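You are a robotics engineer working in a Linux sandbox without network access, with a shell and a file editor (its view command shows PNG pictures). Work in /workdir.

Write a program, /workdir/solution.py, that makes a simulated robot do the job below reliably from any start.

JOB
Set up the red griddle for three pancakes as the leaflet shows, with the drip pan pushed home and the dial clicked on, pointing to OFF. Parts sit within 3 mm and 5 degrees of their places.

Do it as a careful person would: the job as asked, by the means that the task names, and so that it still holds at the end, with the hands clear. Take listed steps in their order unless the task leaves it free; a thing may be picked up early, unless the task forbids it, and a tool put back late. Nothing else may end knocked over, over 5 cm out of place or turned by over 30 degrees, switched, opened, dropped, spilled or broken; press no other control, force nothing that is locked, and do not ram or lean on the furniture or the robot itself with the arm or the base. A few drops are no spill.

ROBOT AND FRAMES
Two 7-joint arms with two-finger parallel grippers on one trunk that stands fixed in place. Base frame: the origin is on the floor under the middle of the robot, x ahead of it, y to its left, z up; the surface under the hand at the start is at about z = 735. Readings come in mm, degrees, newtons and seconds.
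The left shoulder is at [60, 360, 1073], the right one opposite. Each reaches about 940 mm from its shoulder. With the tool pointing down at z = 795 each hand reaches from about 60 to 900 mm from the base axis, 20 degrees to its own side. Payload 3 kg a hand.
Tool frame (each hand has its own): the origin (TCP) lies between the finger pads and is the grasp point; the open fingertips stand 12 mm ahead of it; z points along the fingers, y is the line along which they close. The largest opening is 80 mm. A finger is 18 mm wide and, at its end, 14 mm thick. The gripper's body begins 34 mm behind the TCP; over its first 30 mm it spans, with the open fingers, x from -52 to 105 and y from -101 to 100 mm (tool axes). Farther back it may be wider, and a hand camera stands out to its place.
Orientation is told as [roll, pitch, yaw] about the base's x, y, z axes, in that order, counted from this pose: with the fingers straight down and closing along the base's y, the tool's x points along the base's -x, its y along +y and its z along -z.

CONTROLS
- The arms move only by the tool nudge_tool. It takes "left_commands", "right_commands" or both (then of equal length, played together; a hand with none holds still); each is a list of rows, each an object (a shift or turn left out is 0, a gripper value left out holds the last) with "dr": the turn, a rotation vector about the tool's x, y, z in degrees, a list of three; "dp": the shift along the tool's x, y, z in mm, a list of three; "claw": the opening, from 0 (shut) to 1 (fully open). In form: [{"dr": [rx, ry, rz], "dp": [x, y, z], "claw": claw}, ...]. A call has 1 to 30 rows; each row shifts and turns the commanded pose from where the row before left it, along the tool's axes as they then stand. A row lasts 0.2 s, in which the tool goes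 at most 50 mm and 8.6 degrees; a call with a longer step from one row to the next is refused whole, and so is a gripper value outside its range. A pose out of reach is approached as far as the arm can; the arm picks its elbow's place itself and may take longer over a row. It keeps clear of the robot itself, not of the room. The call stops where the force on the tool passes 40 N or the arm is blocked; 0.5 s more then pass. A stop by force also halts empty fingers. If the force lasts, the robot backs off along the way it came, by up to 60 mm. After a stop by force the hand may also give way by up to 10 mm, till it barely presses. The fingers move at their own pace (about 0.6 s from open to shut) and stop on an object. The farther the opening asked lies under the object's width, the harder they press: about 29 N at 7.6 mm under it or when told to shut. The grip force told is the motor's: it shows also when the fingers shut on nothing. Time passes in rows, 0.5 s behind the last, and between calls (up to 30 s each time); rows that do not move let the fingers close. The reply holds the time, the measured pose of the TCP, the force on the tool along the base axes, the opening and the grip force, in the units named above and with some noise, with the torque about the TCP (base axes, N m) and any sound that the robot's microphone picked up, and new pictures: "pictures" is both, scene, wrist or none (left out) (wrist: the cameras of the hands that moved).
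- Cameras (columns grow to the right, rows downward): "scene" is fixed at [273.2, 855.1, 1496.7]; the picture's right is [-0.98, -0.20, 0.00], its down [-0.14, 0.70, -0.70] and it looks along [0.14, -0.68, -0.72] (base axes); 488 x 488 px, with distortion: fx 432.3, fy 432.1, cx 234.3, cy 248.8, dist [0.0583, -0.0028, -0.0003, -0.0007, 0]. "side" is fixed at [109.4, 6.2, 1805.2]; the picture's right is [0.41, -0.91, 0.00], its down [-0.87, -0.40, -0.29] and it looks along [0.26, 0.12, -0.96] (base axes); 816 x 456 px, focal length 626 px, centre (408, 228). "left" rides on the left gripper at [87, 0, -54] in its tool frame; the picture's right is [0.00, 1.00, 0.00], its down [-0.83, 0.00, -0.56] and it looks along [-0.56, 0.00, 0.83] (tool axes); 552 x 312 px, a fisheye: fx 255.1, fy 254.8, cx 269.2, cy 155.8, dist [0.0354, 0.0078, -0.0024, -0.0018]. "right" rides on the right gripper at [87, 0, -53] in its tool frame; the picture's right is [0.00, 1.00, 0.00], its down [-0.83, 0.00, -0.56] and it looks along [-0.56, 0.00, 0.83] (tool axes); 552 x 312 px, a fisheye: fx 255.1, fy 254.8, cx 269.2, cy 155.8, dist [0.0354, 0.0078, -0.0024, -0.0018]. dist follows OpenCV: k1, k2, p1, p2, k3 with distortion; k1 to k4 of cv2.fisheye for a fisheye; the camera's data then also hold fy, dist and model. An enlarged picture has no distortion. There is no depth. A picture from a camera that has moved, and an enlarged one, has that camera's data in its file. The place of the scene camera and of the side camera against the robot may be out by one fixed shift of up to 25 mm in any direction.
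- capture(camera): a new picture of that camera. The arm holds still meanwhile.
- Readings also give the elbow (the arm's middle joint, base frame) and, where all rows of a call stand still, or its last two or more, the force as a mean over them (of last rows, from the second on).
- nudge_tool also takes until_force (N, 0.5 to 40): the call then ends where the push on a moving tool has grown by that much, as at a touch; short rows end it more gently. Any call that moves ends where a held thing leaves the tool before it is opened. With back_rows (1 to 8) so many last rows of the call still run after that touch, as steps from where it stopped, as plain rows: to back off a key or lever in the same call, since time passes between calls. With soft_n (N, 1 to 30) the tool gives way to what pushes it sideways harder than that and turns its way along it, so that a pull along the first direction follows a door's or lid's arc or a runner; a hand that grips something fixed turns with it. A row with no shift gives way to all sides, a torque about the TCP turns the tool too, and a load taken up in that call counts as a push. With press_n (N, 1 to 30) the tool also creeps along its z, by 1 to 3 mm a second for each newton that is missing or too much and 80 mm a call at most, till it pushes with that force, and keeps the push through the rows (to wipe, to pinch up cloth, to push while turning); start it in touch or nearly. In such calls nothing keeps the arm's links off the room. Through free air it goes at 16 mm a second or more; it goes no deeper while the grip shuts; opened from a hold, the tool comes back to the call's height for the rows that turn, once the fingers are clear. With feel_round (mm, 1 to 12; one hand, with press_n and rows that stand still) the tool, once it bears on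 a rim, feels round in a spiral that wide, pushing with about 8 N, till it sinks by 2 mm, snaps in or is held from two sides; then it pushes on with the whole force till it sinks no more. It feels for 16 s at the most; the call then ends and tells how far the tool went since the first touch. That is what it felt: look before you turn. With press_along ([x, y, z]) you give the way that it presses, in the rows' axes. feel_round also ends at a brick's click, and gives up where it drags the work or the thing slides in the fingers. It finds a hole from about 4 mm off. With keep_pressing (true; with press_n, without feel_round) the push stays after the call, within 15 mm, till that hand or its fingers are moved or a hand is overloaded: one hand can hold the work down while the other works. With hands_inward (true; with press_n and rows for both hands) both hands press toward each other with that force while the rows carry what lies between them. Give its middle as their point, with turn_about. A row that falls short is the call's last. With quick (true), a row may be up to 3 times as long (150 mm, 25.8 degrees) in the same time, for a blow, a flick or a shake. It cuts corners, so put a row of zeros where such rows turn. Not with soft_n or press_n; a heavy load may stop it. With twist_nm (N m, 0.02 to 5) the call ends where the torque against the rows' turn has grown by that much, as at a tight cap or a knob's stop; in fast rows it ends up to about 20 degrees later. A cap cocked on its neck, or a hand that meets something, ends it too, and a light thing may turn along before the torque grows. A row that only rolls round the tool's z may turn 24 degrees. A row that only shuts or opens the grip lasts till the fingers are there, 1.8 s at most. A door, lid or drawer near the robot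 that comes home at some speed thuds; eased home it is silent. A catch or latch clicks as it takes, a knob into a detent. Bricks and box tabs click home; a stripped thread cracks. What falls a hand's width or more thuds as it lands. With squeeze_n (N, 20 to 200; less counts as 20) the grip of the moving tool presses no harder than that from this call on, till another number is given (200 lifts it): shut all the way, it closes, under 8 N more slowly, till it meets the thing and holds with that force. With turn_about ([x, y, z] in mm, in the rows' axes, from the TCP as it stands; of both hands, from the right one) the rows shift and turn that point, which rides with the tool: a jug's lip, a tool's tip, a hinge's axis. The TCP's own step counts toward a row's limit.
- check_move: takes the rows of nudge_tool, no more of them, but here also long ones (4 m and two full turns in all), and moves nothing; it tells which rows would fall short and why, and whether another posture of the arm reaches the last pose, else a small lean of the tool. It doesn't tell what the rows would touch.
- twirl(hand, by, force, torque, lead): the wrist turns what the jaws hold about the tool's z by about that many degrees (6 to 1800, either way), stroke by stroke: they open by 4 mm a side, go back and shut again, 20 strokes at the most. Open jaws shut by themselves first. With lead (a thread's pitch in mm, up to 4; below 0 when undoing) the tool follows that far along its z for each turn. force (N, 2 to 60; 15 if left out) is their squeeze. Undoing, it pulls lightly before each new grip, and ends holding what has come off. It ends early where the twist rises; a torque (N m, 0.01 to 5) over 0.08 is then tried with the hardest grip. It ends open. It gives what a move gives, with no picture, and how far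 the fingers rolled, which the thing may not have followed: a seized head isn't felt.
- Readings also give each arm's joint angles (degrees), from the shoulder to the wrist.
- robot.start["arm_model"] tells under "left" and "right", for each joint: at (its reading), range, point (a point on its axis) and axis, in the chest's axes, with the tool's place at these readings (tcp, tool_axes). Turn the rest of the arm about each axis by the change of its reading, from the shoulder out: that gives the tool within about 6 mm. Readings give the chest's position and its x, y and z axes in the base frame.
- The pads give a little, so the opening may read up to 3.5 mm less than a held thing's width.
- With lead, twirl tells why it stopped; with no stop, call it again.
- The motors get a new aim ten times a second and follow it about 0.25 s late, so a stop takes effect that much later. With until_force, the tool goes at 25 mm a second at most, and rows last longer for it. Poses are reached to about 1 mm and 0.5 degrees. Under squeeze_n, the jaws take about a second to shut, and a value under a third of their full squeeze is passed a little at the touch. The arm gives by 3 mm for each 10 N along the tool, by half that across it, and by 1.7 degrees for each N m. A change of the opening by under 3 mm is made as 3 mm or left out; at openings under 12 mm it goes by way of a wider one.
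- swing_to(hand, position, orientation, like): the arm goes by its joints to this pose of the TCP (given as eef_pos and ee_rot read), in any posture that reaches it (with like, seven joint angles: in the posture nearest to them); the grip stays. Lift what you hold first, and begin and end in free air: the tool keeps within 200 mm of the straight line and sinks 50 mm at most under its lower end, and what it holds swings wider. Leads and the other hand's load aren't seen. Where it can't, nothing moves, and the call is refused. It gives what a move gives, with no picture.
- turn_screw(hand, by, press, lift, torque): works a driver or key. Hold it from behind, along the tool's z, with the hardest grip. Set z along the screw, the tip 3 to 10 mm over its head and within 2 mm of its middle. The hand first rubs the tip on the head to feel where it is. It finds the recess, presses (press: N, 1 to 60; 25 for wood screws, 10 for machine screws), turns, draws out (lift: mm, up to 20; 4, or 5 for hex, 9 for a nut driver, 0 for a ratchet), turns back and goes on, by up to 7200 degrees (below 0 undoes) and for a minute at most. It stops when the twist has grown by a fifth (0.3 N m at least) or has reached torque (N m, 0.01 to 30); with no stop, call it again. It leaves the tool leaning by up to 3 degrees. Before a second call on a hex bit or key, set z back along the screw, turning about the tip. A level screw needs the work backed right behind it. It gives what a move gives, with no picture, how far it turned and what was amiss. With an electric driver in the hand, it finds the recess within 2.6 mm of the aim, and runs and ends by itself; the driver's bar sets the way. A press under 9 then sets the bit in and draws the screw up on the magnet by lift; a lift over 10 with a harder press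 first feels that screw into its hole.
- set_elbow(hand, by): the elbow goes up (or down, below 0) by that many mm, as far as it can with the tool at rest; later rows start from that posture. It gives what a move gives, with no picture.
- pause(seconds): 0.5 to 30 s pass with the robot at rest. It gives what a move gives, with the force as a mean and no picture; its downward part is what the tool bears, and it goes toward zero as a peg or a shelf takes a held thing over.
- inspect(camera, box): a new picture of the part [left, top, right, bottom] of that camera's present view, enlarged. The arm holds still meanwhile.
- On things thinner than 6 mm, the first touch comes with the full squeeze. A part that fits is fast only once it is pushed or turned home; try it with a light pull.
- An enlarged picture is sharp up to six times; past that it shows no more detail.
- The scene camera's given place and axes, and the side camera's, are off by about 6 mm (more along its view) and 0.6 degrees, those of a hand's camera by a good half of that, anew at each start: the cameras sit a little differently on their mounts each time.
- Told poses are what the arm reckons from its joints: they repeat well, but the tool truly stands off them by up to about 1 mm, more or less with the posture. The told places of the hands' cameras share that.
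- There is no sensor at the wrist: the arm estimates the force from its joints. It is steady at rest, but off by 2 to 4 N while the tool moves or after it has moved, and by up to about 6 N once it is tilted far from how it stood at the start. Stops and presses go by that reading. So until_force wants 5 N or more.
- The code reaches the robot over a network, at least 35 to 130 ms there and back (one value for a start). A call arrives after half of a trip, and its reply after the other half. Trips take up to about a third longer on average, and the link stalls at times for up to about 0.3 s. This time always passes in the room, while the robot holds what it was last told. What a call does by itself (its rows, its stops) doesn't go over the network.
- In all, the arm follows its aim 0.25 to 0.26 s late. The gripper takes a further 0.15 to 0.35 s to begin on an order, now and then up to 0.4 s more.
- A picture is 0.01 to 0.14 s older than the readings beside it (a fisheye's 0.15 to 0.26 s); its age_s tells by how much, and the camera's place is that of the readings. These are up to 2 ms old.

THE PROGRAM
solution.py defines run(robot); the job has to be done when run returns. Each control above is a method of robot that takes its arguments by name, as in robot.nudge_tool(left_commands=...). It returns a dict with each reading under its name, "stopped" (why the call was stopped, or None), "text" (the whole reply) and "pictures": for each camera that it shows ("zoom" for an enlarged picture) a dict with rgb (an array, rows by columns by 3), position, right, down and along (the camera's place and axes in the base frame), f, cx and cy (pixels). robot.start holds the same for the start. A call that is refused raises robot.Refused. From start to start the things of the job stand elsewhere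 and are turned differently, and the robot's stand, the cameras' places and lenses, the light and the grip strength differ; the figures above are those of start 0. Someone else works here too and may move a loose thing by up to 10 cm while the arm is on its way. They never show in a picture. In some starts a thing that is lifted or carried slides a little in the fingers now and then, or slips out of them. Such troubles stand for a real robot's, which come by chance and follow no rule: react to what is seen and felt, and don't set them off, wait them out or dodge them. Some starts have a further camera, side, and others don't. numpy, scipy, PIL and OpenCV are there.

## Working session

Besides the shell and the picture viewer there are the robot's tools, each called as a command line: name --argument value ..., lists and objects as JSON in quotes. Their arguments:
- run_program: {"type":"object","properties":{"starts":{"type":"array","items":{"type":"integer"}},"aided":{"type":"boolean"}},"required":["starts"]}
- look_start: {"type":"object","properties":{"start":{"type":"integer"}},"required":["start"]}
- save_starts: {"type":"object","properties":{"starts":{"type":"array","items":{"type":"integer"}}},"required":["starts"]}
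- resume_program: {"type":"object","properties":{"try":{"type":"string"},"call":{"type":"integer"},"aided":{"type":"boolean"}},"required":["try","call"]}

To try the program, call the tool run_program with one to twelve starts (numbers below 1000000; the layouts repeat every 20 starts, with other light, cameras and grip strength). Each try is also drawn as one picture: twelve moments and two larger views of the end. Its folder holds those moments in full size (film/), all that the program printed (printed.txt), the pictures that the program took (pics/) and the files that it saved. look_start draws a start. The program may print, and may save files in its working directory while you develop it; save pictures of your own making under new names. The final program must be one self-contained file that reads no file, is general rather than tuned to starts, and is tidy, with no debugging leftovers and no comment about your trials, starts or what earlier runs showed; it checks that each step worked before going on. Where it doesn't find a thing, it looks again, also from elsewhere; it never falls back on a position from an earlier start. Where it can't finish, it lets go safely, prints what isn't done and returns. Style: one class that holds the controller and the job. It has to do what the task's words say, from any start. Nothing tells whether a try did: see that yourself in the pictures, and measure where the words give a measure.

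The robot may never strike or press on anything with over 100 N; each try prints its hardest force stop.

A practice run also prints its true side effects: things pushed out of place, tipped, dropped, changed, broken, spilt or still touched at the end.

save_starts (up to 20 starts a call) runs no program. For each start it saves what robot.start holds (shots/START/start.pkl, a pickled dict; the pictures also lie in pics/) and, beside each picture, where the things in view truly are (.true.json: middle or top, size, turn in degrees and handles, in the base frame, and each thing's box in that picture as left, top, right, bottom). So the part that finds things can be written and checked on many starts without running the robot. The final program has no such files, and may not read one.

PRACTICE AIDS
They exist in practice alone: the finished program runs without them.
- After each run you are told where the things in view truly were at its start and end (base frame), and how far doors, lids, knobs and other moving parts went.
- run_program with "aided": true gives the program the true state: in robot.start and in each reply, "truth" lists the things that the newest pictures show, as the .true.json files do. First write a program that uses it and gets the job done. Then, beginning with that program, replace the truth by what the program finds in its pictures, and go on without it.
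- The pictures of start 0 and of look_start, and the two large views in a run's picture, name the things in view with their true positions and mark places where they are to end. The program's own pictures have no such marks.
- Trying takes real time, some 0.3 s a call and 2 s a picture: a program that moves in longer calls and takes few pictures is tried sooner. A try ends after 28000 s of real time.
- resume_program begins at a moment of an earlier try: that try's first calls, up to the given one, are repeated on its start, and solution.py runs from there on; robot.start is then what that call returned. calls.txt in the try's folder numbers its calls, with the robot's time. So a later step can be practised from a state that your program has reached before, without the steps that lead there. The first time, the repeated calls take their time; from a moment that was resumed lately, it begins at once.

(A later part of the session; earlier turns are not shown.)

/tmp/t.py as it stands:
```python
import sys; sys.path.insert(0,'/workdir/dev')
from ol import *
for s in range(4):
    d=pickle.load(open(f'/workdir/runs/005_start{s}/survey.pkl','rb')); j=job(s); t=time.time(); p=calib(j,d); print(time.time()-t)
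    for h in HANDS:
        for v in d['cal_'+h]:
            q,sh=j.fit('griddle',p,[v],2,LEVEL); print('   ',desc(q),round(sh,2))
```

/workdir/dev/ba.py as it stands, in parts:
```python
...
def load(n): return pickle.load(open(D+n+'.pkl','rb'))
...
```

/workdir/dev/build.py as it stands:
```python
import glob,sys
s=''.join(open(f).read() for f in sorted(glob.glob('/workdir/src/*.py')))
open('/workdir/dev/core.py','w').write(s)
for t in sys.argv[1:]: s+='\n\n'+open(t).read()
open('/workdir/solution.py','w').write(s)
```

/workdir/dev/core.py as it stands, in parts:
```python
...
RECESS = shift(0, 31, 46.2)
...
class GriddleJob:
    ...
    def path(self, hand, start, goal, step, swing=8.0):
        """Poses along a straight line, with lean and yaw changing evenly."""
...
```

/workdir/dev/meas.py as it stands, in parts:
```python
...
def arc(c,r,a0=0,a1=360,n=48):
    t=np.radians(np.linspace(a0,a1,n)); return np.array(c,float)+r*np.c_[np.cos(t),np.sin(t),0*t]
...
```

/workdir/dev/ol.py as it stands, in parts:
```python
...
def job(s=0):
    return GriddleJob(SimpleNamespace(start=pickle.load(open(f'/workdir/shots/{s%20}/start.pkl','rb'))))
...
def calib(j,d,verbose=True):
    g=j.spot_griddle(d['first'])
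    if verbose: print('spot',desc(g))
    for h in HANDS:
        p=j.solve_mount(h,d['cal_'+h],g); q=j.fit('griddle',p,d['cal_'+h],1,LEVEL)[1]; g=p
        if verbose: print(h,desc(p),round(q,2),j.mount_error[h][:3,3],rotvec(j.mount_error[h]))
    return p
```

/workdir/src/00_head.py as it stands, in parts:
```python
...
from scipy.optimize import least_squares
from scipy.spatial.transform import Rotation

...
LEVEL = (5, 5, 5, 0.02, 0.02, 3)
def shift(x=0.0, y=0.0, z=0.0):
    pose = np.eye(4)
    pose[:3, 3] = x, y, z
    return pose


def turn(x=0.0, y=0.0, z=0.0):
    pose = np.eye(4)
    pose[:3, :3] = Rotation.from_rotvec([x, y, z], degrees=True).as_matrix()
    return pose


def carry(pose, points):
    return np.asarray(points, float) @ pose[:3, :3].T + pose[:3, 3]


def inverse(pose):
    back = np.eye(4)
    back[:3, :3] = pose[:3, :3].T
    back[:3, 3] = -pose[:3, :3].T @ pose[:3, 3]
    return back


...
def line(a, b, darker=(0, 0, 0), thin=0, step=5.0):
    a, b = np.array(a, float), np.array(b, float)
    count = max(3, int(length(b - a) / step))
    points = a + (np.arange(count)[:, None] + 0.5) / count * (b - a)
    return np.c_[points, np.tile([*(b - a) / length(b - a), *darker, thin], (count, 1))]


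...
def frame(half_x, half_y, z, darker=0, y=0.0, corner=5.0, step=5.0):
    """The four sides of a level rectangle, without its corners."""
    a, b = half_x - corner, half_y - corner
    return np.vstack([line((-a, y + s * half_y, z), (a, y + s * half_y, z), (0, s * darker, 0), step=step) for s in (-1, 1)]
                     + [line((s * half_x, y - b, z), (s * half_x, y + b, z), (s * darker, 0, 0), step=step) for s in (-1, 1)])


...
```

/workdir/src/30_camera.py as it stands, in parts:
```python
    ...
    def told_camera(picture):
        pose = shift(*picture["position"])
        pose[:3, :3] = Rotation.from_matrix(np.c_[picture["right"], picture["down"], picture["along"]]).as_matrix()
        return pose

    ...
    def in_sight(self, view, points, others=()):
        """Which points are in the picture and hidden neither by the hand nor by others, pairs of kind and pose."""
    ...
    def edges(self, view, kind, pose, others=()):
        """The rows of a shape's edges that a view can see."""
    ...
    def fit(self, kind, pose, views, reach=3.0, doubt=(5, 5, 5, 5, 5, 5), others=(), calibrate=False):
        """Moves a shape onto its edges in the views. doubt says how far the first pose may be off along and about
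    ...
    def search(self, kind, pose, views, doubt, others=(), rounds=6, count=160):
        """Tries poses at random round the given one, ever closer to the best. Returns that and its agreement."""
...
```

```bash
cd /workdir
sed -i 's/^from scipy.spatial.transform import Rotation/from scipy.optimize import least_squares\nfrom scipy.spatial.transform import Rotation/' src/00_head.py
cat >> src/40_find.py <<'E'
    def solve_mount(self, hand, views, guess):
        """Finds how the hand's camera really sits, from views of the griddle from several sides. Returns the
        griddle's pose, or None if the views don't agree on it."""
        corners = carry(RECESS, [(x, y, 0) for x in (-130, 130) for y in (-100, 50)])
        loose, sightings = (7, 7, 6, 0.6, 0.6, 1.5), []
        self.mount_error[hand] = np.eye(4)
        for view in views:
            pose, share = max((self.fit("griddle", self.search("griddle", guess, [view], loose, count=300)[0], [view], doubt=loose)
                               for _ in range(3)), key=lambda found: found[1])
            if share > 0.6:
                sightings.append((view, carry(inverse(view.told) @ pose, corners)))
        if len(sightings) < 3:
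            return None

        def unpack(x):
            return shift(*x[:3]) @ turn(*x[3:6]), shift(*x[6:9]) @ guess @ turn(z=x[9])

        def errors(x):
            mount_error, pose = unpack(x)
            gaps = [carry(view.told @ mount_error, local) - carry(pose, corners) for view, local in sightings]
            return np.r_[np.ravel(gaps) / 0.6, x[:3] / 3, x[3:6] / 0.4]

        self.mount_error[hand], pose = unpack(least_squares(errors, np.zeros(10), loss="soft_l1").x)
        pose, share = self.fit("griddle", pose, [view for view, _ in sightings], 2.0, LEVEL, calibrate=True)
        return pose if share > 0.6 else None

E
python3 - <<'E'
s=open('/workdir/dev/ol.py').read()
s=s.replace("""        p=g
        for r in (6,2): p,q=j.fit('griddle',p,d['cal_'+h],r,LEVEL,calibrate=True)
""","""        p=j.solve_mount(h,d['cal_'+h],g); q=j.fit('griddle',p,d['cal_'+h],1,LEVEL)[1]; g=p
""")
open('/workdir/dev/ol.py','w').write(s)
E
python3 dev/build.py dev/t_survey.py; python3 /tmp/t.py | grep -v '^    '
cat > /tmp/m7.py <<'E'
import sys; sys.path.insert(0,'/workdir/dev')
import ol
j=ol.job(0); d=ol.pickle.load(open('/workdir/runs/005_start0/survey.pkl','rb')); ol.calib(j,d,False)
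from meas import *
def ld(n):
    p=load(n); T=j.told_camera(p)@j.mount_error['right']; return dict(p,position=T[:3,3],right=T[:3,0],down=T[:3,1],along=T[:3,2])
def far(c,r,cam,a0,a1,n=30):
    a=np.degrees(np.arctan2(cam[1]-c[1],cam[0]-c[0])); return arc(c,r,a+a0,a+a1,n)
def sil(c,r,z0,z1,cam):
    a=np.arctan2(cam[1]-c[1],cam[0]-c[0]); D=np.hypot(cam[1]-c[1],cam[0]-c[0]); o=[]
    for s in(-1,1):
        b=a+s*np.arccos(r/D); q=np.array(c,float)+r*np.array([np.cos(b),np.sin(b),0]); o.append((line(q+[0,0,z0],q+[0,0,z1],12),'e'))
    return o
U=np.array([0,0,1.])
# dial
pics={n:ld(n) for n in ['D0','D1','D2']}
par=dict(x=388,y=-143,z=743,yaw=-29,rs=16,hs=2.5,rb=13.8,hb=16.3,rt=12.5,ht=17.6,mw=1.3,m0=0.5,m1=13,mz=18)
def model(q,n,cam):
    g=type('q',(),q); cam=pics[n]['position']; c=np.array([g.x,g.y,g.z]); F=frame(c,g.yaw)
    o=[(far(c+g.ht*U,g.rt,cam,0,360,40),'e'),(far(c+g.hs*U,g.rs,cam,-110,110),'e')]
    if n!='D0': o+=[(far(c,g.rs,cam,-60,60),'e'),(far(c+g.hb*U,g.rb,cam,-70,70),'e'),(far(c+g.hs*U,g.rb,cam,-70,70),'e')]+sil(c,g.rb,5,15,cam)
    for a,b in [((-g.mw,1),(-g.mw,12)),((g.mw,1),(g.mw,12)),((-1,g.m0),(1,g.m0)),((-1,g.m1),(1,g.m1))]: o.append((line([*a,g.mz],[*b,g.mz],8)@F[1].T+F[0],'e'))
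    return o
fit(pics,model,par,['rs'],'/tmp/a.png',widths=(14,8,4,3),prior=(0.6,0.05))
pics={n:ld(n) for n in ['pan0','pan2','pan3']}
par=dict(x=388,y=-47,z=743,yaw=-90,tw=30,ty=46,th=14,fw=35,f0=-25.5,f1=-22.5,fh=22,hw=13,hy=-46,hh=18,hb=0)
def model(q,n,cam):
    g=type('q',(),q); F=frame([g.x,g.y,g.z],g.yaw); o=[]
    def L(a,b,k='e',n=14): o.append((line(a,b,n)@F[1].T+F[0],k))
    for s in(-1,1): L([s*g.tw,-16,g.th],[s*g.tw,39,g.th],'b')
    L([-23,g.ty,g.th],[23,g.ty,g.th],'b'); L([-33,g.f1,g.fh],[33,g.f1,g.fh])
    L([-g.fw,-25,g.fh],[-g.fw,-23,g.fh],n=5)
    L([-g.hw,-43,g.hh],[-g.hw,-30,g.hh])
    if n=='pan0': L([g.fw,-25,g.fh],[g.fw,-23,g.fh],n=5); L([g.hw,-43,g.hh],[g.hw,-30,g.hh]); L([-10,g.hy,g.hh-1],[10,g.hy,g.hh-1]); L([15,g.f0,g.fh],[33,g.f0,g.fh]); L([-15,g.f0,g.fh],[-33,g.f0,g.fh])
    else: L([g.fw,g.f1,2],[g.fw,g.f1,20]); L([g.hw,-43,g.hb+.5],[g.hw,-31,g.hb+.5]); L([g.fw,-25,0],[g.fw,-23,0],n=5);  L([22,g.f0,0],[33,g.f0,0]); L([g.tw,-14,1.2],[g.tw,38,1.2])
    return o
fit(pics,model,par,['hy','fh'],'/tmp/b.png',widths=(10,6,4,3),prior=(0.6,0.05))
pics={n:ld(n) for n in ['K0','K1']}
par=dict(x=607,y=-190,z=743,ro=39,ri=37,rk=10,k0=77,k1=88,rt=8,rs=5.5,s0=71,band=3)
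def model(q,n,cam):
    g=type('q',(),q); cam=pics[n]['position']; c=np.array([g.x,g.y,g.z]); o=[]
    if n=='K0': o+=[(far(c+g.k1*U,g.rk,cam,90,270),'e'),(far(c+g.k0*U,g.rk,cam,-70,70),'e'),(far(c,g.ri,cam,120,240),'e')]
    else: o+=sil(c,g.rk,79,87,cam)+sil(c,g.ro,8,48,cam)+[(far(c+90*U,g.rt,cam,120,240),'e'),(far(c,g.ro,cam,-70,70),'e'),(far(c,g.ri,cam,120,240),'e'),(far(c+g.band*U,g.ro,cam,120,240),'e'),(far(c+g.s0*U,g.rs,cam,-70,70),'e')]
    return o
fit(pics,model,par,['ro'],'/tmp/c.png',widths=(10,6,4,3),prior=(0.6,0.05))
pics={n:ld(n) for n in ['C0','C1']}
par=dict(x=486,y=-133,z=743,r=28.3,rb=28.5,ri=28)
def model(q,n,cam):
    g=type('q',(),q); cam=pics[n]['position']; c=np.array([g.x,g.y,g.z]); o=[(far(c+52*U,g.r,cam,100,260),'e'),(far(c+52*U,g.ri,cam,-70,70),'e')]
    if n=='C1': o+=sil(c,g.rb,4,48,cam)+[(far(c,g.rb,cam,-70,70),'e')]
    else: o+=[(far(c+52*U,g.r,cam,-100,100),'e')]
    return o
fit(pics,model,par,[],'/tmp/d.png',widths=(10,6,4,3),prior=(0.6,0.05))
a=[cv2.imread(f'/tmp/o_{n}.png')[::-1,::-1] for n in ['D1','D2','pan0','pan2','K0','K1']]
cv2.imwrite('/tmp/a.png',cv2.resize(np.vstack([np.hstack(a[:3]),np.hstack(a[3:])]),None,fx=.85,fy=.85,interpolation=cv2.INTER_AREA))
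E
python3 /tmp/m7.py
```

```text
spot (506.6,176.5,732.0) yaw -89.6 lean 0.0
left (505.5,177.3,734.6) yaw -89.5 lean 0.0 0.98 [ 0.17 -1.13 -3.21] [-0.05  0.11 -0.08]
right (505.9,176.5,735.5) yaw -89.6 lean 0.0 0.97 [ 0.16  1.94 -0.91] [-0.3   0.45  0.71]
2.3365671634674072
spot (545.0,228.0,740.6) yaw -90.4 lean 0.0
left (550.5,224.8,735.2) yaw -90.6 lean 0.0 0.97 [-1.05  2.04  5.67] [-0.31 -0.35  0.1 ]
right (550.6,225.0,733.9) yaw -90.3 lean 0.0 0.94 [ 0.17  0.38 -4.  ] [-0.04  0.03  0.31]
2.347184181213379
spot (592.9,232.2,732.8) yaw -91.3 lean 0.0
left (593.2,228.4,733.8) yaw -90.7 lean 0.0 0.97 [-4.13 -1.58 -0.97] [-0.27 -0.04 -0.57]
right (593.6,228.7,734.4) yaw -91.1 lean 0.0 0.96 [-0.29  1.43 -0.62] [ 0.22  0.07 -0.32]
2.3664426803588867
spot (518.0,165.6,731.7) yaw -95.2 lean 0.0
left (517.7,164.0,734.4) yaw -94.9 lean 0.0 0.98 [-0.41 -0.47 -3.33] [-0.04 -0.14 -0.27]
right (518.2,164.8,734.6) yaw -95.1 lean 0.0 0.97 [-1.09  0.65  0.28] [-0.01  0.25 -0.1 ]
2.397179126739502
median px 0.27 n 472
{'x': 387.75, 'y': -143.51, 'z': 744.07, 'yaw': -29.57, 'rs': 16.0, 'hs': 2.6, 'rb': 13.21, 'hb': 17.05, 'rt': 12.0, 'ht': 18.57, 'mw': 1.32, 'm0': -0.04, 'm1': 12.46, 'mz': 18.66}
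median px 0.24 n 369
{'x': 387.99, 'y': -45.66, 'z': 741.51, 'yaw': -90.07, 'tw': 29.92, 'ty': 46.37, 'th': 15.86, 'fw': 35.06, 'f0': -25.91, 'f1': -21.99, 'fh': 22.0, 'hw': 12.82, 'hy': -46.0, 'hh': 18.6, 'hb': 1.4}
median px 0.22 n 266
{'x': 603.22, 'y': -190.26, 'z': 740.09, 'ro': 39.0, 'ri': 37.99, 'rk': 11.17, 'k0': 79.79, 'k1': 79.63, 'rt': 9.22, 'rs': 6.03, 's0': 69.05, 'band': 2.92}
median px 0.01 n 197
{'x': 485.77, 'y': -133.01, 'z': 743.64, 'r': 27.96, 'rb': 28.4, 'ri': 27.96}
```

View /tmp/a.png

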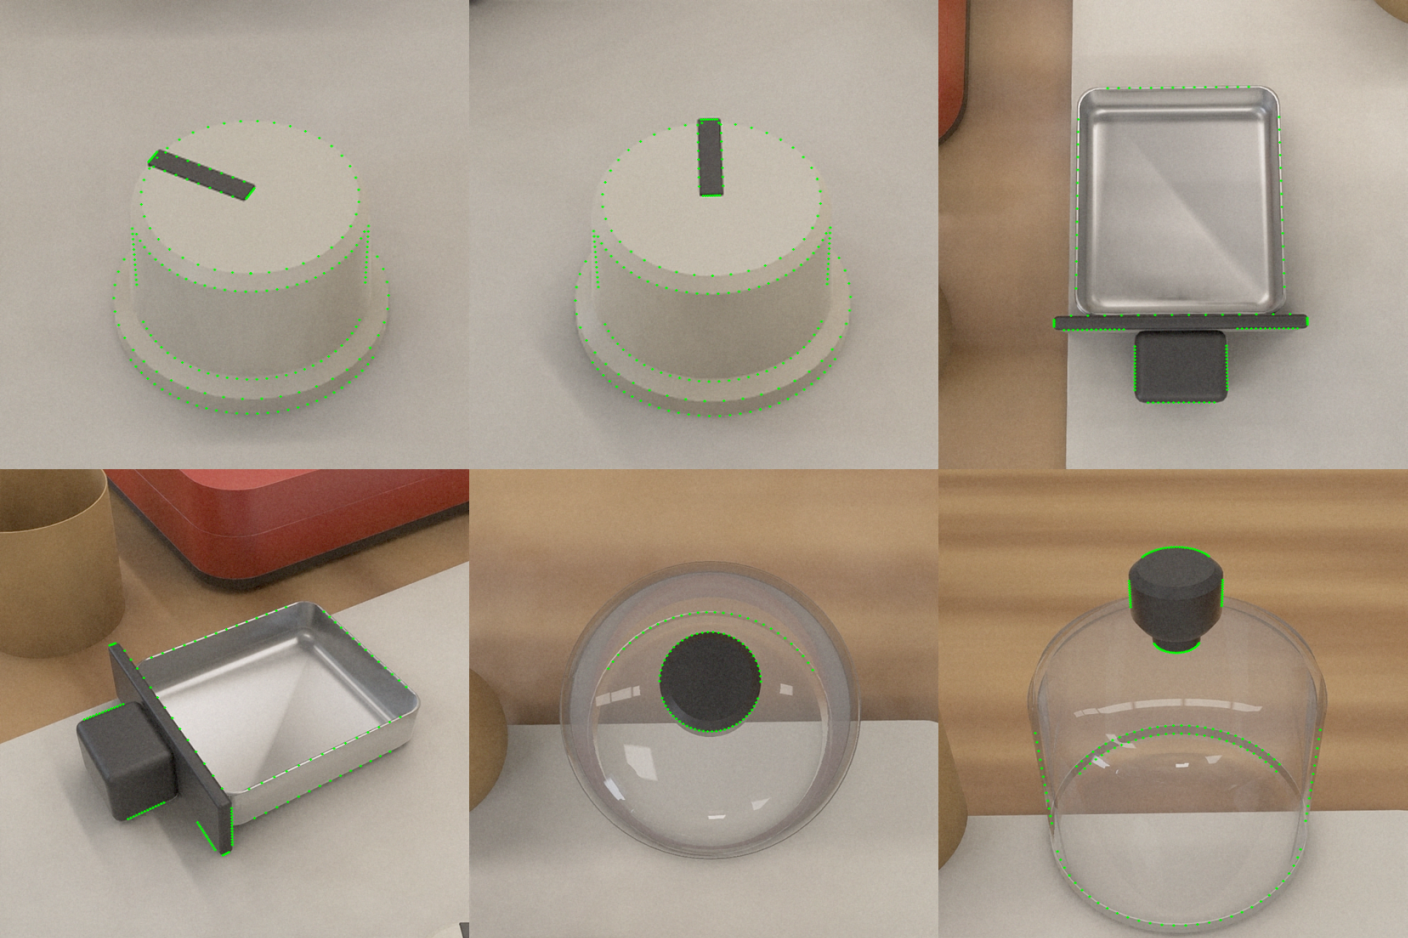

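```bash
cd /workdir; ls; ls src dev runs; wc -l src/*.py; cat src/00_head.py src/10_shapes.py
```

```text
dev
pics
runs
shots
solution.py
src
start0
dev:
ba.py
base.py
build.py
core.py
meas.py
mont.py
ol.py
t_survey.py

runs:
002_start0
003_start0
004_start0
005_start0
005_start1
005_start2
005_start3

src:
00_head.py
10_shapes.py
20_arm.py
30_camera.py
40_find.py
  132 src/00_head.py
   13 src/10_shapes.py
   93 src/20_arm.py
  195 src/30_camera.py
   50 src/40_find.py
  483 total
"""Sets up the red pancake griddle in the order of its leaflet.

Parts are found by fitting edge models to enlarged hand-camera pictures. Each one is looked at again
before it is gripped, measured in the fingers next to its place, set down by feel and checked afterwards.
Lengths are mm, angles degrees, poses 4 x 4 matrices in the base frame. A part's own frame has its
origin under its middle, z up, and y toward the back of the griddle once it is in place.
"""
from types import SimpleNamespace

import cv2
import numpy as np
from scipy.optimize import least_squares
from scipy.spatial.transform import Rotation

HANDS = ("left", "right")
SIDE = {"left": 1, "right": -1}
DOWN = np.diag([-1.0, 1.0, -1.0, 1.0])
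UP = np.array([0.0, 0.0, 1.0])
OPENING = 80.0
BOARD = 8.0
LEVEL = (5, 5, 5, 0.02, 0.02, 3)


def shift(x=0.0, y=0.0, z=0.0):
    pose = np.eye(4)
    pose[:3, 3] = x, y, z
    return pose


def turn(x=0.0, y=0.0, z=0.0):
    pose = np.eye(4)
    pose[:3, :3] = Rotation.from_rotvec([x, y, z], degrees=True).as_matrix()
    return pose


def carry(pose, points):
    return np.asarray(points, float) @ pose[:3, :3].T + pose[:3, 3]


def inverse(pose):
    back = np.eye(4)
    back[:3, :3] = pose[:3, :3].T
    back[:3, 3] = -pose[:3, :3].T @ pose[:3, 3]
    return back


def rotvec(pose):
    return Rotation.from_matrix(pose[:3, :3]).as_rotvec(degrees=True)


def length(vector):
    return np.linalg.norm(vector, axis=-1)


def wrap(angle):
    return (angle + 180.0) % 360.0 - 180.0


def heading(pose):
    """The turn about the vertical that is left when the pose's lean is taken out."""
    return np.degrees(np.arctan2(pose[1, 0] - pose[0, 1], pose[0, 0] + pose[1, 1]))


def lean(pose):
    return np.degrees(np.arccos(np.clip(pose[2, 2], -1, 1)))


def displaced(pose, step, pivot):
    """The pose shifted by step[:3] and turned by step[3:] about a point, all in base axes."""
    return shift(*(pivot + step[:3])) @ turn(*step[3:6]) @ shift(*-pivot) @ pose


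# An edge is a list of rows: point, tangent, way to the darker side (zero if unknown), 1 for a thin dark line.
def line(a, b, darker=(0, 0, 0), thin=0, step=5.0):
    a, b = np.array(a, float), np.array(b, float)
    count = max(3, int(length(b - a) / step))
    points = a + (np.arange(count)[:, None] + 0.5) / count * (b - a)
    return np.c_[points, np.tile([*(b - a) / length(b - a), *darker, thin], (count, 1))]


def circle(radius, z, darker=0, x=0.0, y=0.0, count=48):
    """darker is -1 if the inside is the darker side, 1 if the outside is."""
    angle = (np.arange(count) + 0.5) * 2 * np.pi / count
    out = np.c_[np.cos(angle), np.sin(angle), np.zeros(count)]
    return np.c_[out * radius + [x, y, z], np.cross(UP, out), out * darker, np.zeros(count)]


def frame(half_x, half_y, z, darker=0, y=0.0, corner=5.0, step=5.0):
    """The four sides of a level rectangle, without its corners."""
    a, b = half_x - corner, half_y - corner
    return np.vstack([line((-a, y + s * half_y, z), (a, y + s * half_y, z), (0, s * darker, 0), step=step) for s in (-1, 1)]
                     + [line((s * half_x, y - b, z), (s * half_x, y + b, z), (s * darker, 0, 0), step=step) for s in (-1, 1)])


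def shape(edges, boxes=(), tubes=(), outlines=(), **more):
    """boxes (low, high) and tubes (radius, low, high, closed) hide what is behind them; outlines are the
    (radius, low, high, darker) of round walls, whose edges in a picture depend on the view."""
    return SimpleNamespace(edges=np.vstack(edges), boxes=np.array(boxes, float).reshape(-1, 2, 3),
                           tubes=list(tubes), outlines=list(outlines), **more)


def gripper(width, margin=0.0):
    """The hand as boxes in its tool frame: two fingers, the body, the box on its back, the camera and the wrist."""
    boxes = [[(-26, -101, -100), (26, 101, -34)], [(-52, -21, -82), (-25, 21, -47)], [(25, -8, -90), (75, 8, -58)],
             [(72, -22, -76), (106, 22, -38)], [(-46, -46, -200), (46, 46, -100)]]
    for half, inner, outer, low, high in ((9, 0, 14, -7, 12), (10, 4, 19, -16, -7), (11, 9, 25, -26, -16), (12, 15, 26, -36, -26)):
        for s in (-1, 1):
            ys = sorted((s * (width / 2 + inner), s * (width / 2 + outer)))
            boxes.append([(-half, ys[0], low), (half, ys[1], high)])
    return np.array(boxes, float) + np.array([[-margin], [margin]])


def crosses(start, end, boxes, tubes=()):
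    """Which of the rays from the points start to the point end pass through a box or a tube's wall."""
    way = end - start
    way = np.where(abs(way) < 1e-9, 1e-9, way)
    limits = (boxes[:, :, None] - start) / way
    enter, leave = limits.min(1).max(2), limits.max(1).min(2)
    hit = ((enter < leave) & (leave > 0) & (enter < 1)).any(0)
    a, b, c = (way[:, :2] ** 2).sum(1), (way[:, :2] * start[:, :2]).sum(1), (start[:, :2] ** 2).sum(1)
    for radius, low, high, closed in tubes:
        root = b * b - a * (c - radius ** 2)
        near, far = ((-b + s * np.sqrt(np.maximum(root, 0))) / a for s in (-1, 1))
        first, last = np.sort([(low - start[:, 2]) / way[:, 2], (high - start[:, 2]) / way[:, 2]], axis=0)
        first = np.maximum(first, 0)
        if closed:
            hit |= (root > 0) & (np.maximum(near, first) < np.minimum(far, last))
        else:
            hit |= (root > 0) & (((near > first) & (near < last)) | ((far > first) & (far < last)))
    return hit


RECESS = shift(0, 31, 46.2)
SHAPES = {
    "griddle": shape(
        [line((-113, 31 + 29 * row, 46.2), (113, 31 + 29 * row, 46.2), thin=1, step=8) for row in (-1, 0, 1)]
        + [line((115 * s, 31 - 2 * s, 46.2), (115 * s, 31 - 27 * s, 46.2), thin=1, step=3) for s in (-1, 1)]
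        + [frame(132.2, 47.2, 46.2, 1, y=31, corner=2), frame(143.1, 57.6, 52, y=31, corner=10),
           line((-133, -88, 46), (133, -88, 46)), line((-155, -66, 46), (-155, 66, 46)), line((155, -66, 46), (155, 66, 46)),
           circle(4.6, 46, x=33.5, y=-56, count=12), circle(9, 47.5, -1, x=99.7, y=-58, count=20)],
        boxes=[[(-154, -87, 0), (154, 87, 45.5)], [(-142, -26, 45), (142, -20, 51.6)], [(-142, 82, 45), (142, 88, 51.6)],
               [(-142, -20, 45), (-136, 82, 51.6)], [(136, -20, 45), (142, 82, 51.6)]],
        middle=46),
}
```

```bash
cd /workdir; cat src/20_arm.py src/30_camera.py
```

```text
class GriddleJob:
    def __init__(self, robot):
        self.robot = robot
        self.reading = dict(robot.start)
        self.stopped = None
        self.rng = np.random.default_rng(0)
        self.table = 735.0
        self.griddle = None
        self.parts = []
        self.held = {hand: None for hand in HANDS}
        self.mount = {hand: inverse(self.tool(hand)) @ self.told_camera(robot.start["pictures"][hand]) for hand in HANDS}
        self.mount_error = {hand: np.eye(4) for hand in HANDS}
        self.shoulder = {hand: np.add(robot.start["chest position"], robot.start["arm_model"][hand]["point"][0])
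                         for hand in HANDS}

    # ------------------------------------------------------------------ arms

    def call(self, control, **arguments):
        reply = getattr(self.robot, control)(**arguments)
        self.reading.update(reply)
        return reply

    def tool(self, hand):
        pose = shift(*self.reading[hand + "_eef_pos"])
        pose[:3, :3] = Rotation.from_euler("xyz", self.reading[hand + "_ee_rot"], degrees=True).as_matrix()
        return pose @ DOWN

    def width(self, hand):
        return self.reading[hand + "_grip_width"]

    def force(self, hand):
        return np.array(self.reading[hand + "_contact_force"], float)

    def bearing(self, hand, pose):
        offset = pose[:3, 3] - self.shoulder[hand]
        return np.degrees(np.arctan2(offset[1], offset[0]))

    def wrist_yaw(self, hand, pose):
        """The tool's yaw, counted through the range of the last joint rather than across its gap."""
        middle = self.bearing(hand, pose) - 45 * SIDE[hand]
        return middle + wrap(heading(pose @ DOWN) - middle)

    def strain(self, hand, pose):
        """0 for a pose that the arm takes with its elbow up and room to spare, 1 or more at its limits."""
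        flange = pose[:3, 3] - 207 * pose[:3, 2] - self.shoulder[hand]
        across = flange - (flange @ pose[:3, 2]) * pose[:3, 2]
        span = length(flange - 88 * across / length(across))
        twist = abs(self.wrist_yaw(hand, pose) - self.bearing(hand, pose) + 45 * SIDE[hand])
        return max(0.0, (span - 640) / 70, (330 - span) / 100, (twist - 125) / 35)

    def path(self, hand, start, goal, step, swing=8.0):
        """Poses along a straight line, with lean and yaw changing evenly."""
        yaws = [self.wrist_yaw(hand, pose) for pose in (start, goal)]
        leans = [rotvec(pose @ DOWN @ turn(z=-yaw)) for pose, yaw in zip((start, goal), yaws)]
        way = goal[:3, 3] - start[:3, 3]
        count = int(max(length(way) / step, (abs(yaws[1] - yaws[0]) + length(leans[1] - leans[0])) / swing)) + 1
        return [shift(*(start[:3, 3] + t * way)) @ turn(*(leans[0] + t * (leans[1] - leans[0])))
                @ turn(z=yaws[0] + t * (yaws[1] - yaws[0])) @ DOWN for t in np.arange(1, count + 1) / count]

    def rows(self, hand, goals, step, swing=8.0):
        poses = [self.tool(hand)]
        for goal in goals:
            poses += self.path(hand, poses[-1], goal, step, swing)
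        steps = [inverse(a) @ b for a, b in zip(poses, poses[1:])]
        return [{"dp": s[:3, 3].tolist(), "dr": rotvec(s).tolist()} for s in steps]

    def nudge(self, hand, rows, **options):
        for first in range(0, len(rows), 30):
            self.stopped = self.call("nudge_tool", **{hand + "_commands": rows[first:first + 30]}, **options)["stopped"]
            if self.stopped:
                break

    def miss(self, hand, goal):
        error = inverse(self.tool(hand)) @ goal
        return length(error[:3, 3]), length(rotvec(error))

    def move(self, hand, *goals, step=45.0, opening=None, rest=0, **options):
        """Goes through the goals on straight lines; tells whether the last one was reached."""
        rows = self.rows(hand, goals, step) + [{} for _ in range(rest)]
        if opening is not None:
            rows[0]["claw"] = float(np.clip(opening / OPENING, 0, 1))
        self.nudge(hand, rows, **options)
        distance, angle = self.miss(hand, goals[-1])
        return not self.stopped and distance < 8 and angle < 3

    def park(self, hand):
        """Takes the empty hand up and out of the other's way, and puts its elbow back up."""
        here = self.tool(hand)
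        home = shift(440, 520 * SIDE[hand], self.table + 380) @ DOWN
        if length(here[:3, 3] - home[:3, 3]) > 20:
            self.move(hand, shift(z=max(0.0, self.table + 280 - here[2, 3])) @ here, home)

    # ------------------------------------------------------------------ pictures

    @staticmethod
    def told_camera(picture):
        pose = shift(*picture["position"])
        pose[:3, :3] = Rotation.from_matrix(np.c_[picture["right"], picture["down"], picture["along"]]).as_matrix()
        return pose

    def camera(self, view):
        return view.told @ self.mount_error[view.hand]

    def project(self, view, points):
        """Pixels of base-frame points, and the mm that one pixel spans at each."""
        local = carry(inverse(self.camera(view)), points)
        scale = np.maximum(local[..., 2], 1.0) / view.f
        return local[..., :2] / scale[..., None] + view.centre, scale

    def picture(self, hand, target=None, size=None):
        """An enlarged picture, about size mm wide, of a point; without one, of all that fits."""
        lens = self.robot.start["pictures"][hand]
        rows, columns = lens["rgb"].shape[:2]
        half, centre = rows // 2 - 1, np.array([lens["cx"], lens["cy"]])
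        if target is not None:
            local = carry(inverse(self.tool(hand) @ self.mount[hand]), target)
            off_axis = np.arctan2(length(local[:2]), local[2])
            centre = centre + lens["f"] * off_axis * local[:2] / max(length(local[:2]), 1e-6)
            half = int(np.clip(lens["f"] * np.arctan(size / 2 / length(local)), columns / 12, half))
        u, v = np.clip(centre, half, [columns - 1 - half, rows - 1 - half]).astype(int).tolist()
        zoom = self.call("inspect", camera=hand, box=[u - half, v - half, u + half, v + half])["pictures"]["zoom"]
        return SimpleNamespace(hand=hand, tool=self.tool(hand), width=self.width(hand), told=self.told_camera(zoom),
                               f=zoom["f"], centre=np.array([zoom["cx"], zoom["cy"]]), rgb=zoom["rgb"], cache={})

    def viewpoint(self, hand, target, distance, yaw, slant):
        """The tool pose from which the camera sees the target along its axis, slant off the vertical."""
        mount = self.mount[hand]
        pitch = np.degrees(np.arccos(mount[2, 2])) - slant
        pose = turn(z=yaw) @ turn(y=pitch) @ DOWN
        return shift(*(target - carry(pose @ mount, (0, 0, distance)))) @ pose

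    @staticmethod
    def slopes(view, blur):
        """The colour gradients of a picture at one blur, and the size of those that are only grain."""
        if blur not in view.cache:
            image = cv2.GaussianBlur(np.sqrt(view.rgb.astype(np.float32) / 255), (0, 0), blur)
            dx, dy = (cv2.Sobel(image, cv2.CV_32F, k, 1 - k, scale=blur / 8) for k in (1, 0))
            grain = np.percentile(np.sqrt((dx[::4, ::4] ** 2 + dy[::4, ::4] ** 2).sum(2)), 30)
            view.cache[blur] = dx, dy, 2 * float(grain) + 0.002
        return view.cache[blur]

    def directions(self, view, spread):
        """Per pixel, the doubled angle of the edges within spread pixels, as a vector whose length is their certainty."""
        if ("directions", spread) not in view.cache:
            dx, dy, grain = self.slopes(view, 1.0)
            xx, yy, xy = (dx * dx).sum(2), (dy * dy).sum(2), (dx * dy).sum(2)
            field = np.dstack([xx - yy, 2 * xy, xx + yy]) / np.sqrt(xx + yy + grain ** 2)[..., None]
            field = cv2.GaussianBlur(field, (0, 0), spread)
            view.cache["directions", spread] = field[..., :2] / (field[..., 2:] + grain)
        return view.cache["directions", spread]

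    @staticmethod
    def sample(image, pixels):
        flat = pixels.reshape(-1, 2).astype(np.float32)
        padded = np.resize(flat, (len(flat) // 1024 + 1, 1024, 2))
        values = cv2.remap(image, padded, None, cv2.INTER_LINEAR, borderMode=cv2.BORDER_REPLICATE)
        return values.reshape(-1, *image.shape[2:])[:len(flat)].reshape(*pixels.shape[:-1], *image.shape[2:])

    def in_sight(self, view, points, others=()):
        """Which points are in the picture and hidden neither by the hand nor by others, pairs of kind and pose."""
        pixels, _ = self.project(view, points)
        seen = ((pixels > 4) & (pixels < len(view.rgb) - 5)).all(1)
        eye = self.camera(view)[:3, 3]
        solids = [(view.tool, np.delete(gripper(view.width, 1.0), (1, 2, 3, 4), axis=0), ())]
        for pose, boxes, tubes in solids + [(pose, SHAPES[kind].boxes, SHAPES[kind].tubes) for kind, pose in others]:
            back = inverse(pose)
            seen[seen] = ~crosses(carry(back, points[seen]), carry(back, eye), boxes, tubes)
        return seen

    def edges(self, view, kind, pose, others=()):
        """The rows of a shape's edges that a view can see."""
        model = SHAPES[kind]
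        eye = carry(inverse(pose), self.camera(view)[:3, 3])
        rows = [model.edges]
        for radius, low, high, darker in model.outlines:
            if length(eye[:2]) > 1.3 * radius:
                for s in (-1, 1):
                    angle = np.arctan2(eye[1], eye[0]) + s * np.arccos(radius / length(eye[:2]))
                    out = np.array([np.cos(angle), np.sin(angle), 0])
                    rows.append(line(radius * out + low * UP, radius * out + high * UP, darker * out, step=(high - low) / 9))
        rows = np.vstack(rows)
        return rows[self.in_sight(view, carry(pose, rows[:, :3]), [(kind, pose), *others])]

    def normals(self, view, points, tangents):
        pixels, scale = self.project(view, points)
        along = self.project(view, points + 0.1 * tangents)[0] - pixels
        along /= length(along)[..., None] + 1e-12
        return pixels, np.stack([-along[..., 1], along[..., 0]], -1), scale

    # ------------------------------------------------------------------ fitting

    def match(self, view, rows, pose, reach):
        """For each row of edges, the nearby edge in the picture: its pixel, the normal and its strength (0 to 1)."""
        points = carry(pose, rows[:, :3])
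        pixels, normal, scale = self.normals(view, points, rows[:, 3:6] @ pose[:3, :3].T)
        darker = self.project(view, points + 0.1 * rows[:, 6:9] @ pose[:3, :3].T)[0] - pixels
        sign = np.where(length(rows[:, 6:9]) > 0, -np.sign((darker * normal).sum(1)), 0)[:, None]
        span = max(2.0, reach / np.median(scale))
        blur = 1.0 if span < 12 else 2.0
        dx, dy, grain = self.slopes(view, blur)
        offsets = np.linspace(-span, span, int(np.clip(4 * span / blur, 12, 80)) // 2 * 2 + 1)
        across = pixels[:, None] + offsets[:, None] * normal[:, None]
        tangent = np.c_[normal[:, 1], -normal[:, 0]]
        spots = across + np.array([-2.0, 0, 2.0])[:, None, None, None] * blur * tangent[:, None]
        gx, gy = self.sample(dx, spots).mean(0), self.sample(dy, spots).mean(0)
        over = gx * normal[:, None, :1] + gy * normal[:, None, 1:]
        aslant = gx * tangent[:, None, :1] + gy * tangent[:, None, 1:]
        response = np.maximum(length(over) - 1.5 * length(aslant), 0) * (sign * over.sum(2) >= 0)
        valley = np.gradient(over.mean(2), offsets, axis=1) * 3 * blur
        response = np.where(rows[:, 9:] > 0, np.maximum(valley, 0), response)
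        left, mid, right = response[:, :-2], response[:, 1:-1], response[:, 2:]
        merit = np.sqrt(mid) * ((mid > left) & (mid >= right)) * np.exp(-0.7 * (offsets[1:-1] / span) ** 2)
        index = np.arange(len(rows)), merit.argmax(1)
        fraction = 0.5 * (left - right)[index] / np.minimum((left - 2 * mid + right)[index], -1e-9)
        found = offsets[1:-1][index[1]] + np.clip(fraction, -1, 1) * (offsets[1] - offsets[0])
        strength = (merit[index] > 0) * mid[index] ** 2 / (mid[index] ** 2 + grain ** 2)
        return pixels + found[:, None] * normal, normal, strength

    def fit(self, kind, pose, views, reach=3.0, doubt=(5, 5, 5, 5, 5, 5), others=(), calibrate=False):
        """Moves a shape onto its edges in the views. doubt says how far the first pose may be off along and about
        the base axes. With calibrate, the camera's mount is fitted too. Returns the pose and the share of edges found."""
        hand = views[0].hand
        stiffness = 1 / np.square([*doubt, 3, 3, 3, 0.4, 0.4, 0.4])
        total = np.zeros(12)
        free = 12 if calibrate else 6
        share = 0.0
        for reach in np.geomspace(reach, 0.7, 5):
            matches = [(view, rows, *self.match(view, rows, pose, reach))
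                       for view, rows in ((view, self.edges(view, kind, pose, others)) for view in views) if len(rows) > 5]
            if not matches:
                return pose, 0.0
            for _ in range(4):
                pivot = carry(pose, SHAPES[kind].middle * UP)
                jacobians, errors, weights, hits = [], [], [], []
                for view, rows, goal, normal, strength in matches:
                    camera = self.camera(view)
                    points = carry(pose, rows[:, :3])
                    local = carry(inverse(camera), points)
                    pixels, scale = self.project(view, points)
                    error = ((pixels - goal) * normal).sum(1) * scale
                    pull = np.c_[normal, -(normal * local[:, :2]).sum(1) / local[:, 2]]
                    in_base = pull @ camera[:3, :3].T
                    jacobians.append(np.c_[in_base, np.radians(np.cross(points - pivot, in_base)),
                                           -pull, -np.radians(np.cross(local, pull))])
                    noise = np.hypot(scale, 0.25)
                    errors.append(error)
                    weights.append(strength / noise ** 2 / (1 + (error / np.maximum(0.3 * reach, 0.6 * noise)) ** 2) ** 2 / 4)
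                    hits.append(strength * (abs(error) < 0.4 + noise))
                jacobian, error, weight = np.vstack(jacobians)[:, :free], np.concatenate(errors), np.concatenate(weights)
                step = -np.linalg.solve(jacobian.T * weight @ jacobian + np.diag(stiffness[:free]),
                                        jacobian.T @ (weight * error) + (stiffness * total)[:free])
                total[:free] += step
                pose = displaced(pose, step, pivot)
                if calibrate:
                    self.mount_error[hand] = self.mount_error[hand] @ shift(*step[6:9]) @ turn(*step[9:])
                share = float(np.concatenate(hits).mean())
        return pose, share

    def agreement(self, view, rows, poses, blur):
        """For each pose and row, how well the picture's edges within about blur mm run along the row (-1 to 1)."""
        turns = poses[:, :3, :3].transpose(0, 2, 1)
        pixels, normal, scale = self.normals(view, rows[:, :3] @ turns + poses[:, None, :3, 3], rows[:, 3:6] @ turns)
        spread = float(2.0 ** np.clip(np.round(np.log2(blur / np.median(scale))), 0, 4))
        field = self.sample(self.directions(view, spread), pixels)
        return field[..., 0] * (normal[..., 0] ** 2 - normal[..., 1] ** 2) + field[..., 1] * 2 * normal[..., 0] * normal[..., 1]

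    def search(self, kind, pose, views, doubt, others=(), rounds=6, count=160):
        """Tries poses at random round the given one, ever closer to the best. Returns that and its agreement."""
        doubt = np.array(doubt, float)
        pivot = carry(pose, SHAPES[kind].middle * UP)
        seen = [(view, rows[::len(rows) // 70 + 1]) for view, rows in
                ((view, self.edges(view, kind, pose, others)) for view in views) if len(rows) > 10]
        if not seen:
            return pose, 0.0
        mean, cover = np.zeros(6), np.diag(doubt ** 2)
        for blur in np.geomspace(max(doubt[0] / 2, 1.0), 0.8, rounds):
            steps = self.rng.multivariate_normal(mean, cover, count, method="cholesky")
            steps[0] = mean
            poses = np.tile(pose, (count, 1, 1))
            turns = Rotation.from_rotvec(steps[:, 3:], degrees=True).as_matrix()
            poses[:, :3, :3] = turns @ pose[:3, :3]
            poses[:, :3, 3] = turns @ (pose[:3, 3] - pivot) + pivot + steps[:, :3]
            scores = np.hstack([self.agreement(view, rows, poses, blur) for view, rows in seen]).mean(1)
            best = np.argsort(0.004 * ((steps / doubt) ** 2).sum(1) - scores)[:count // 10]
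            mean, cover = steps[best].mean(0), 1.2 * np.cov(steps[best].T) + 0.15 * cover
        return poses[best[0]], float(scores[best[0]])
```

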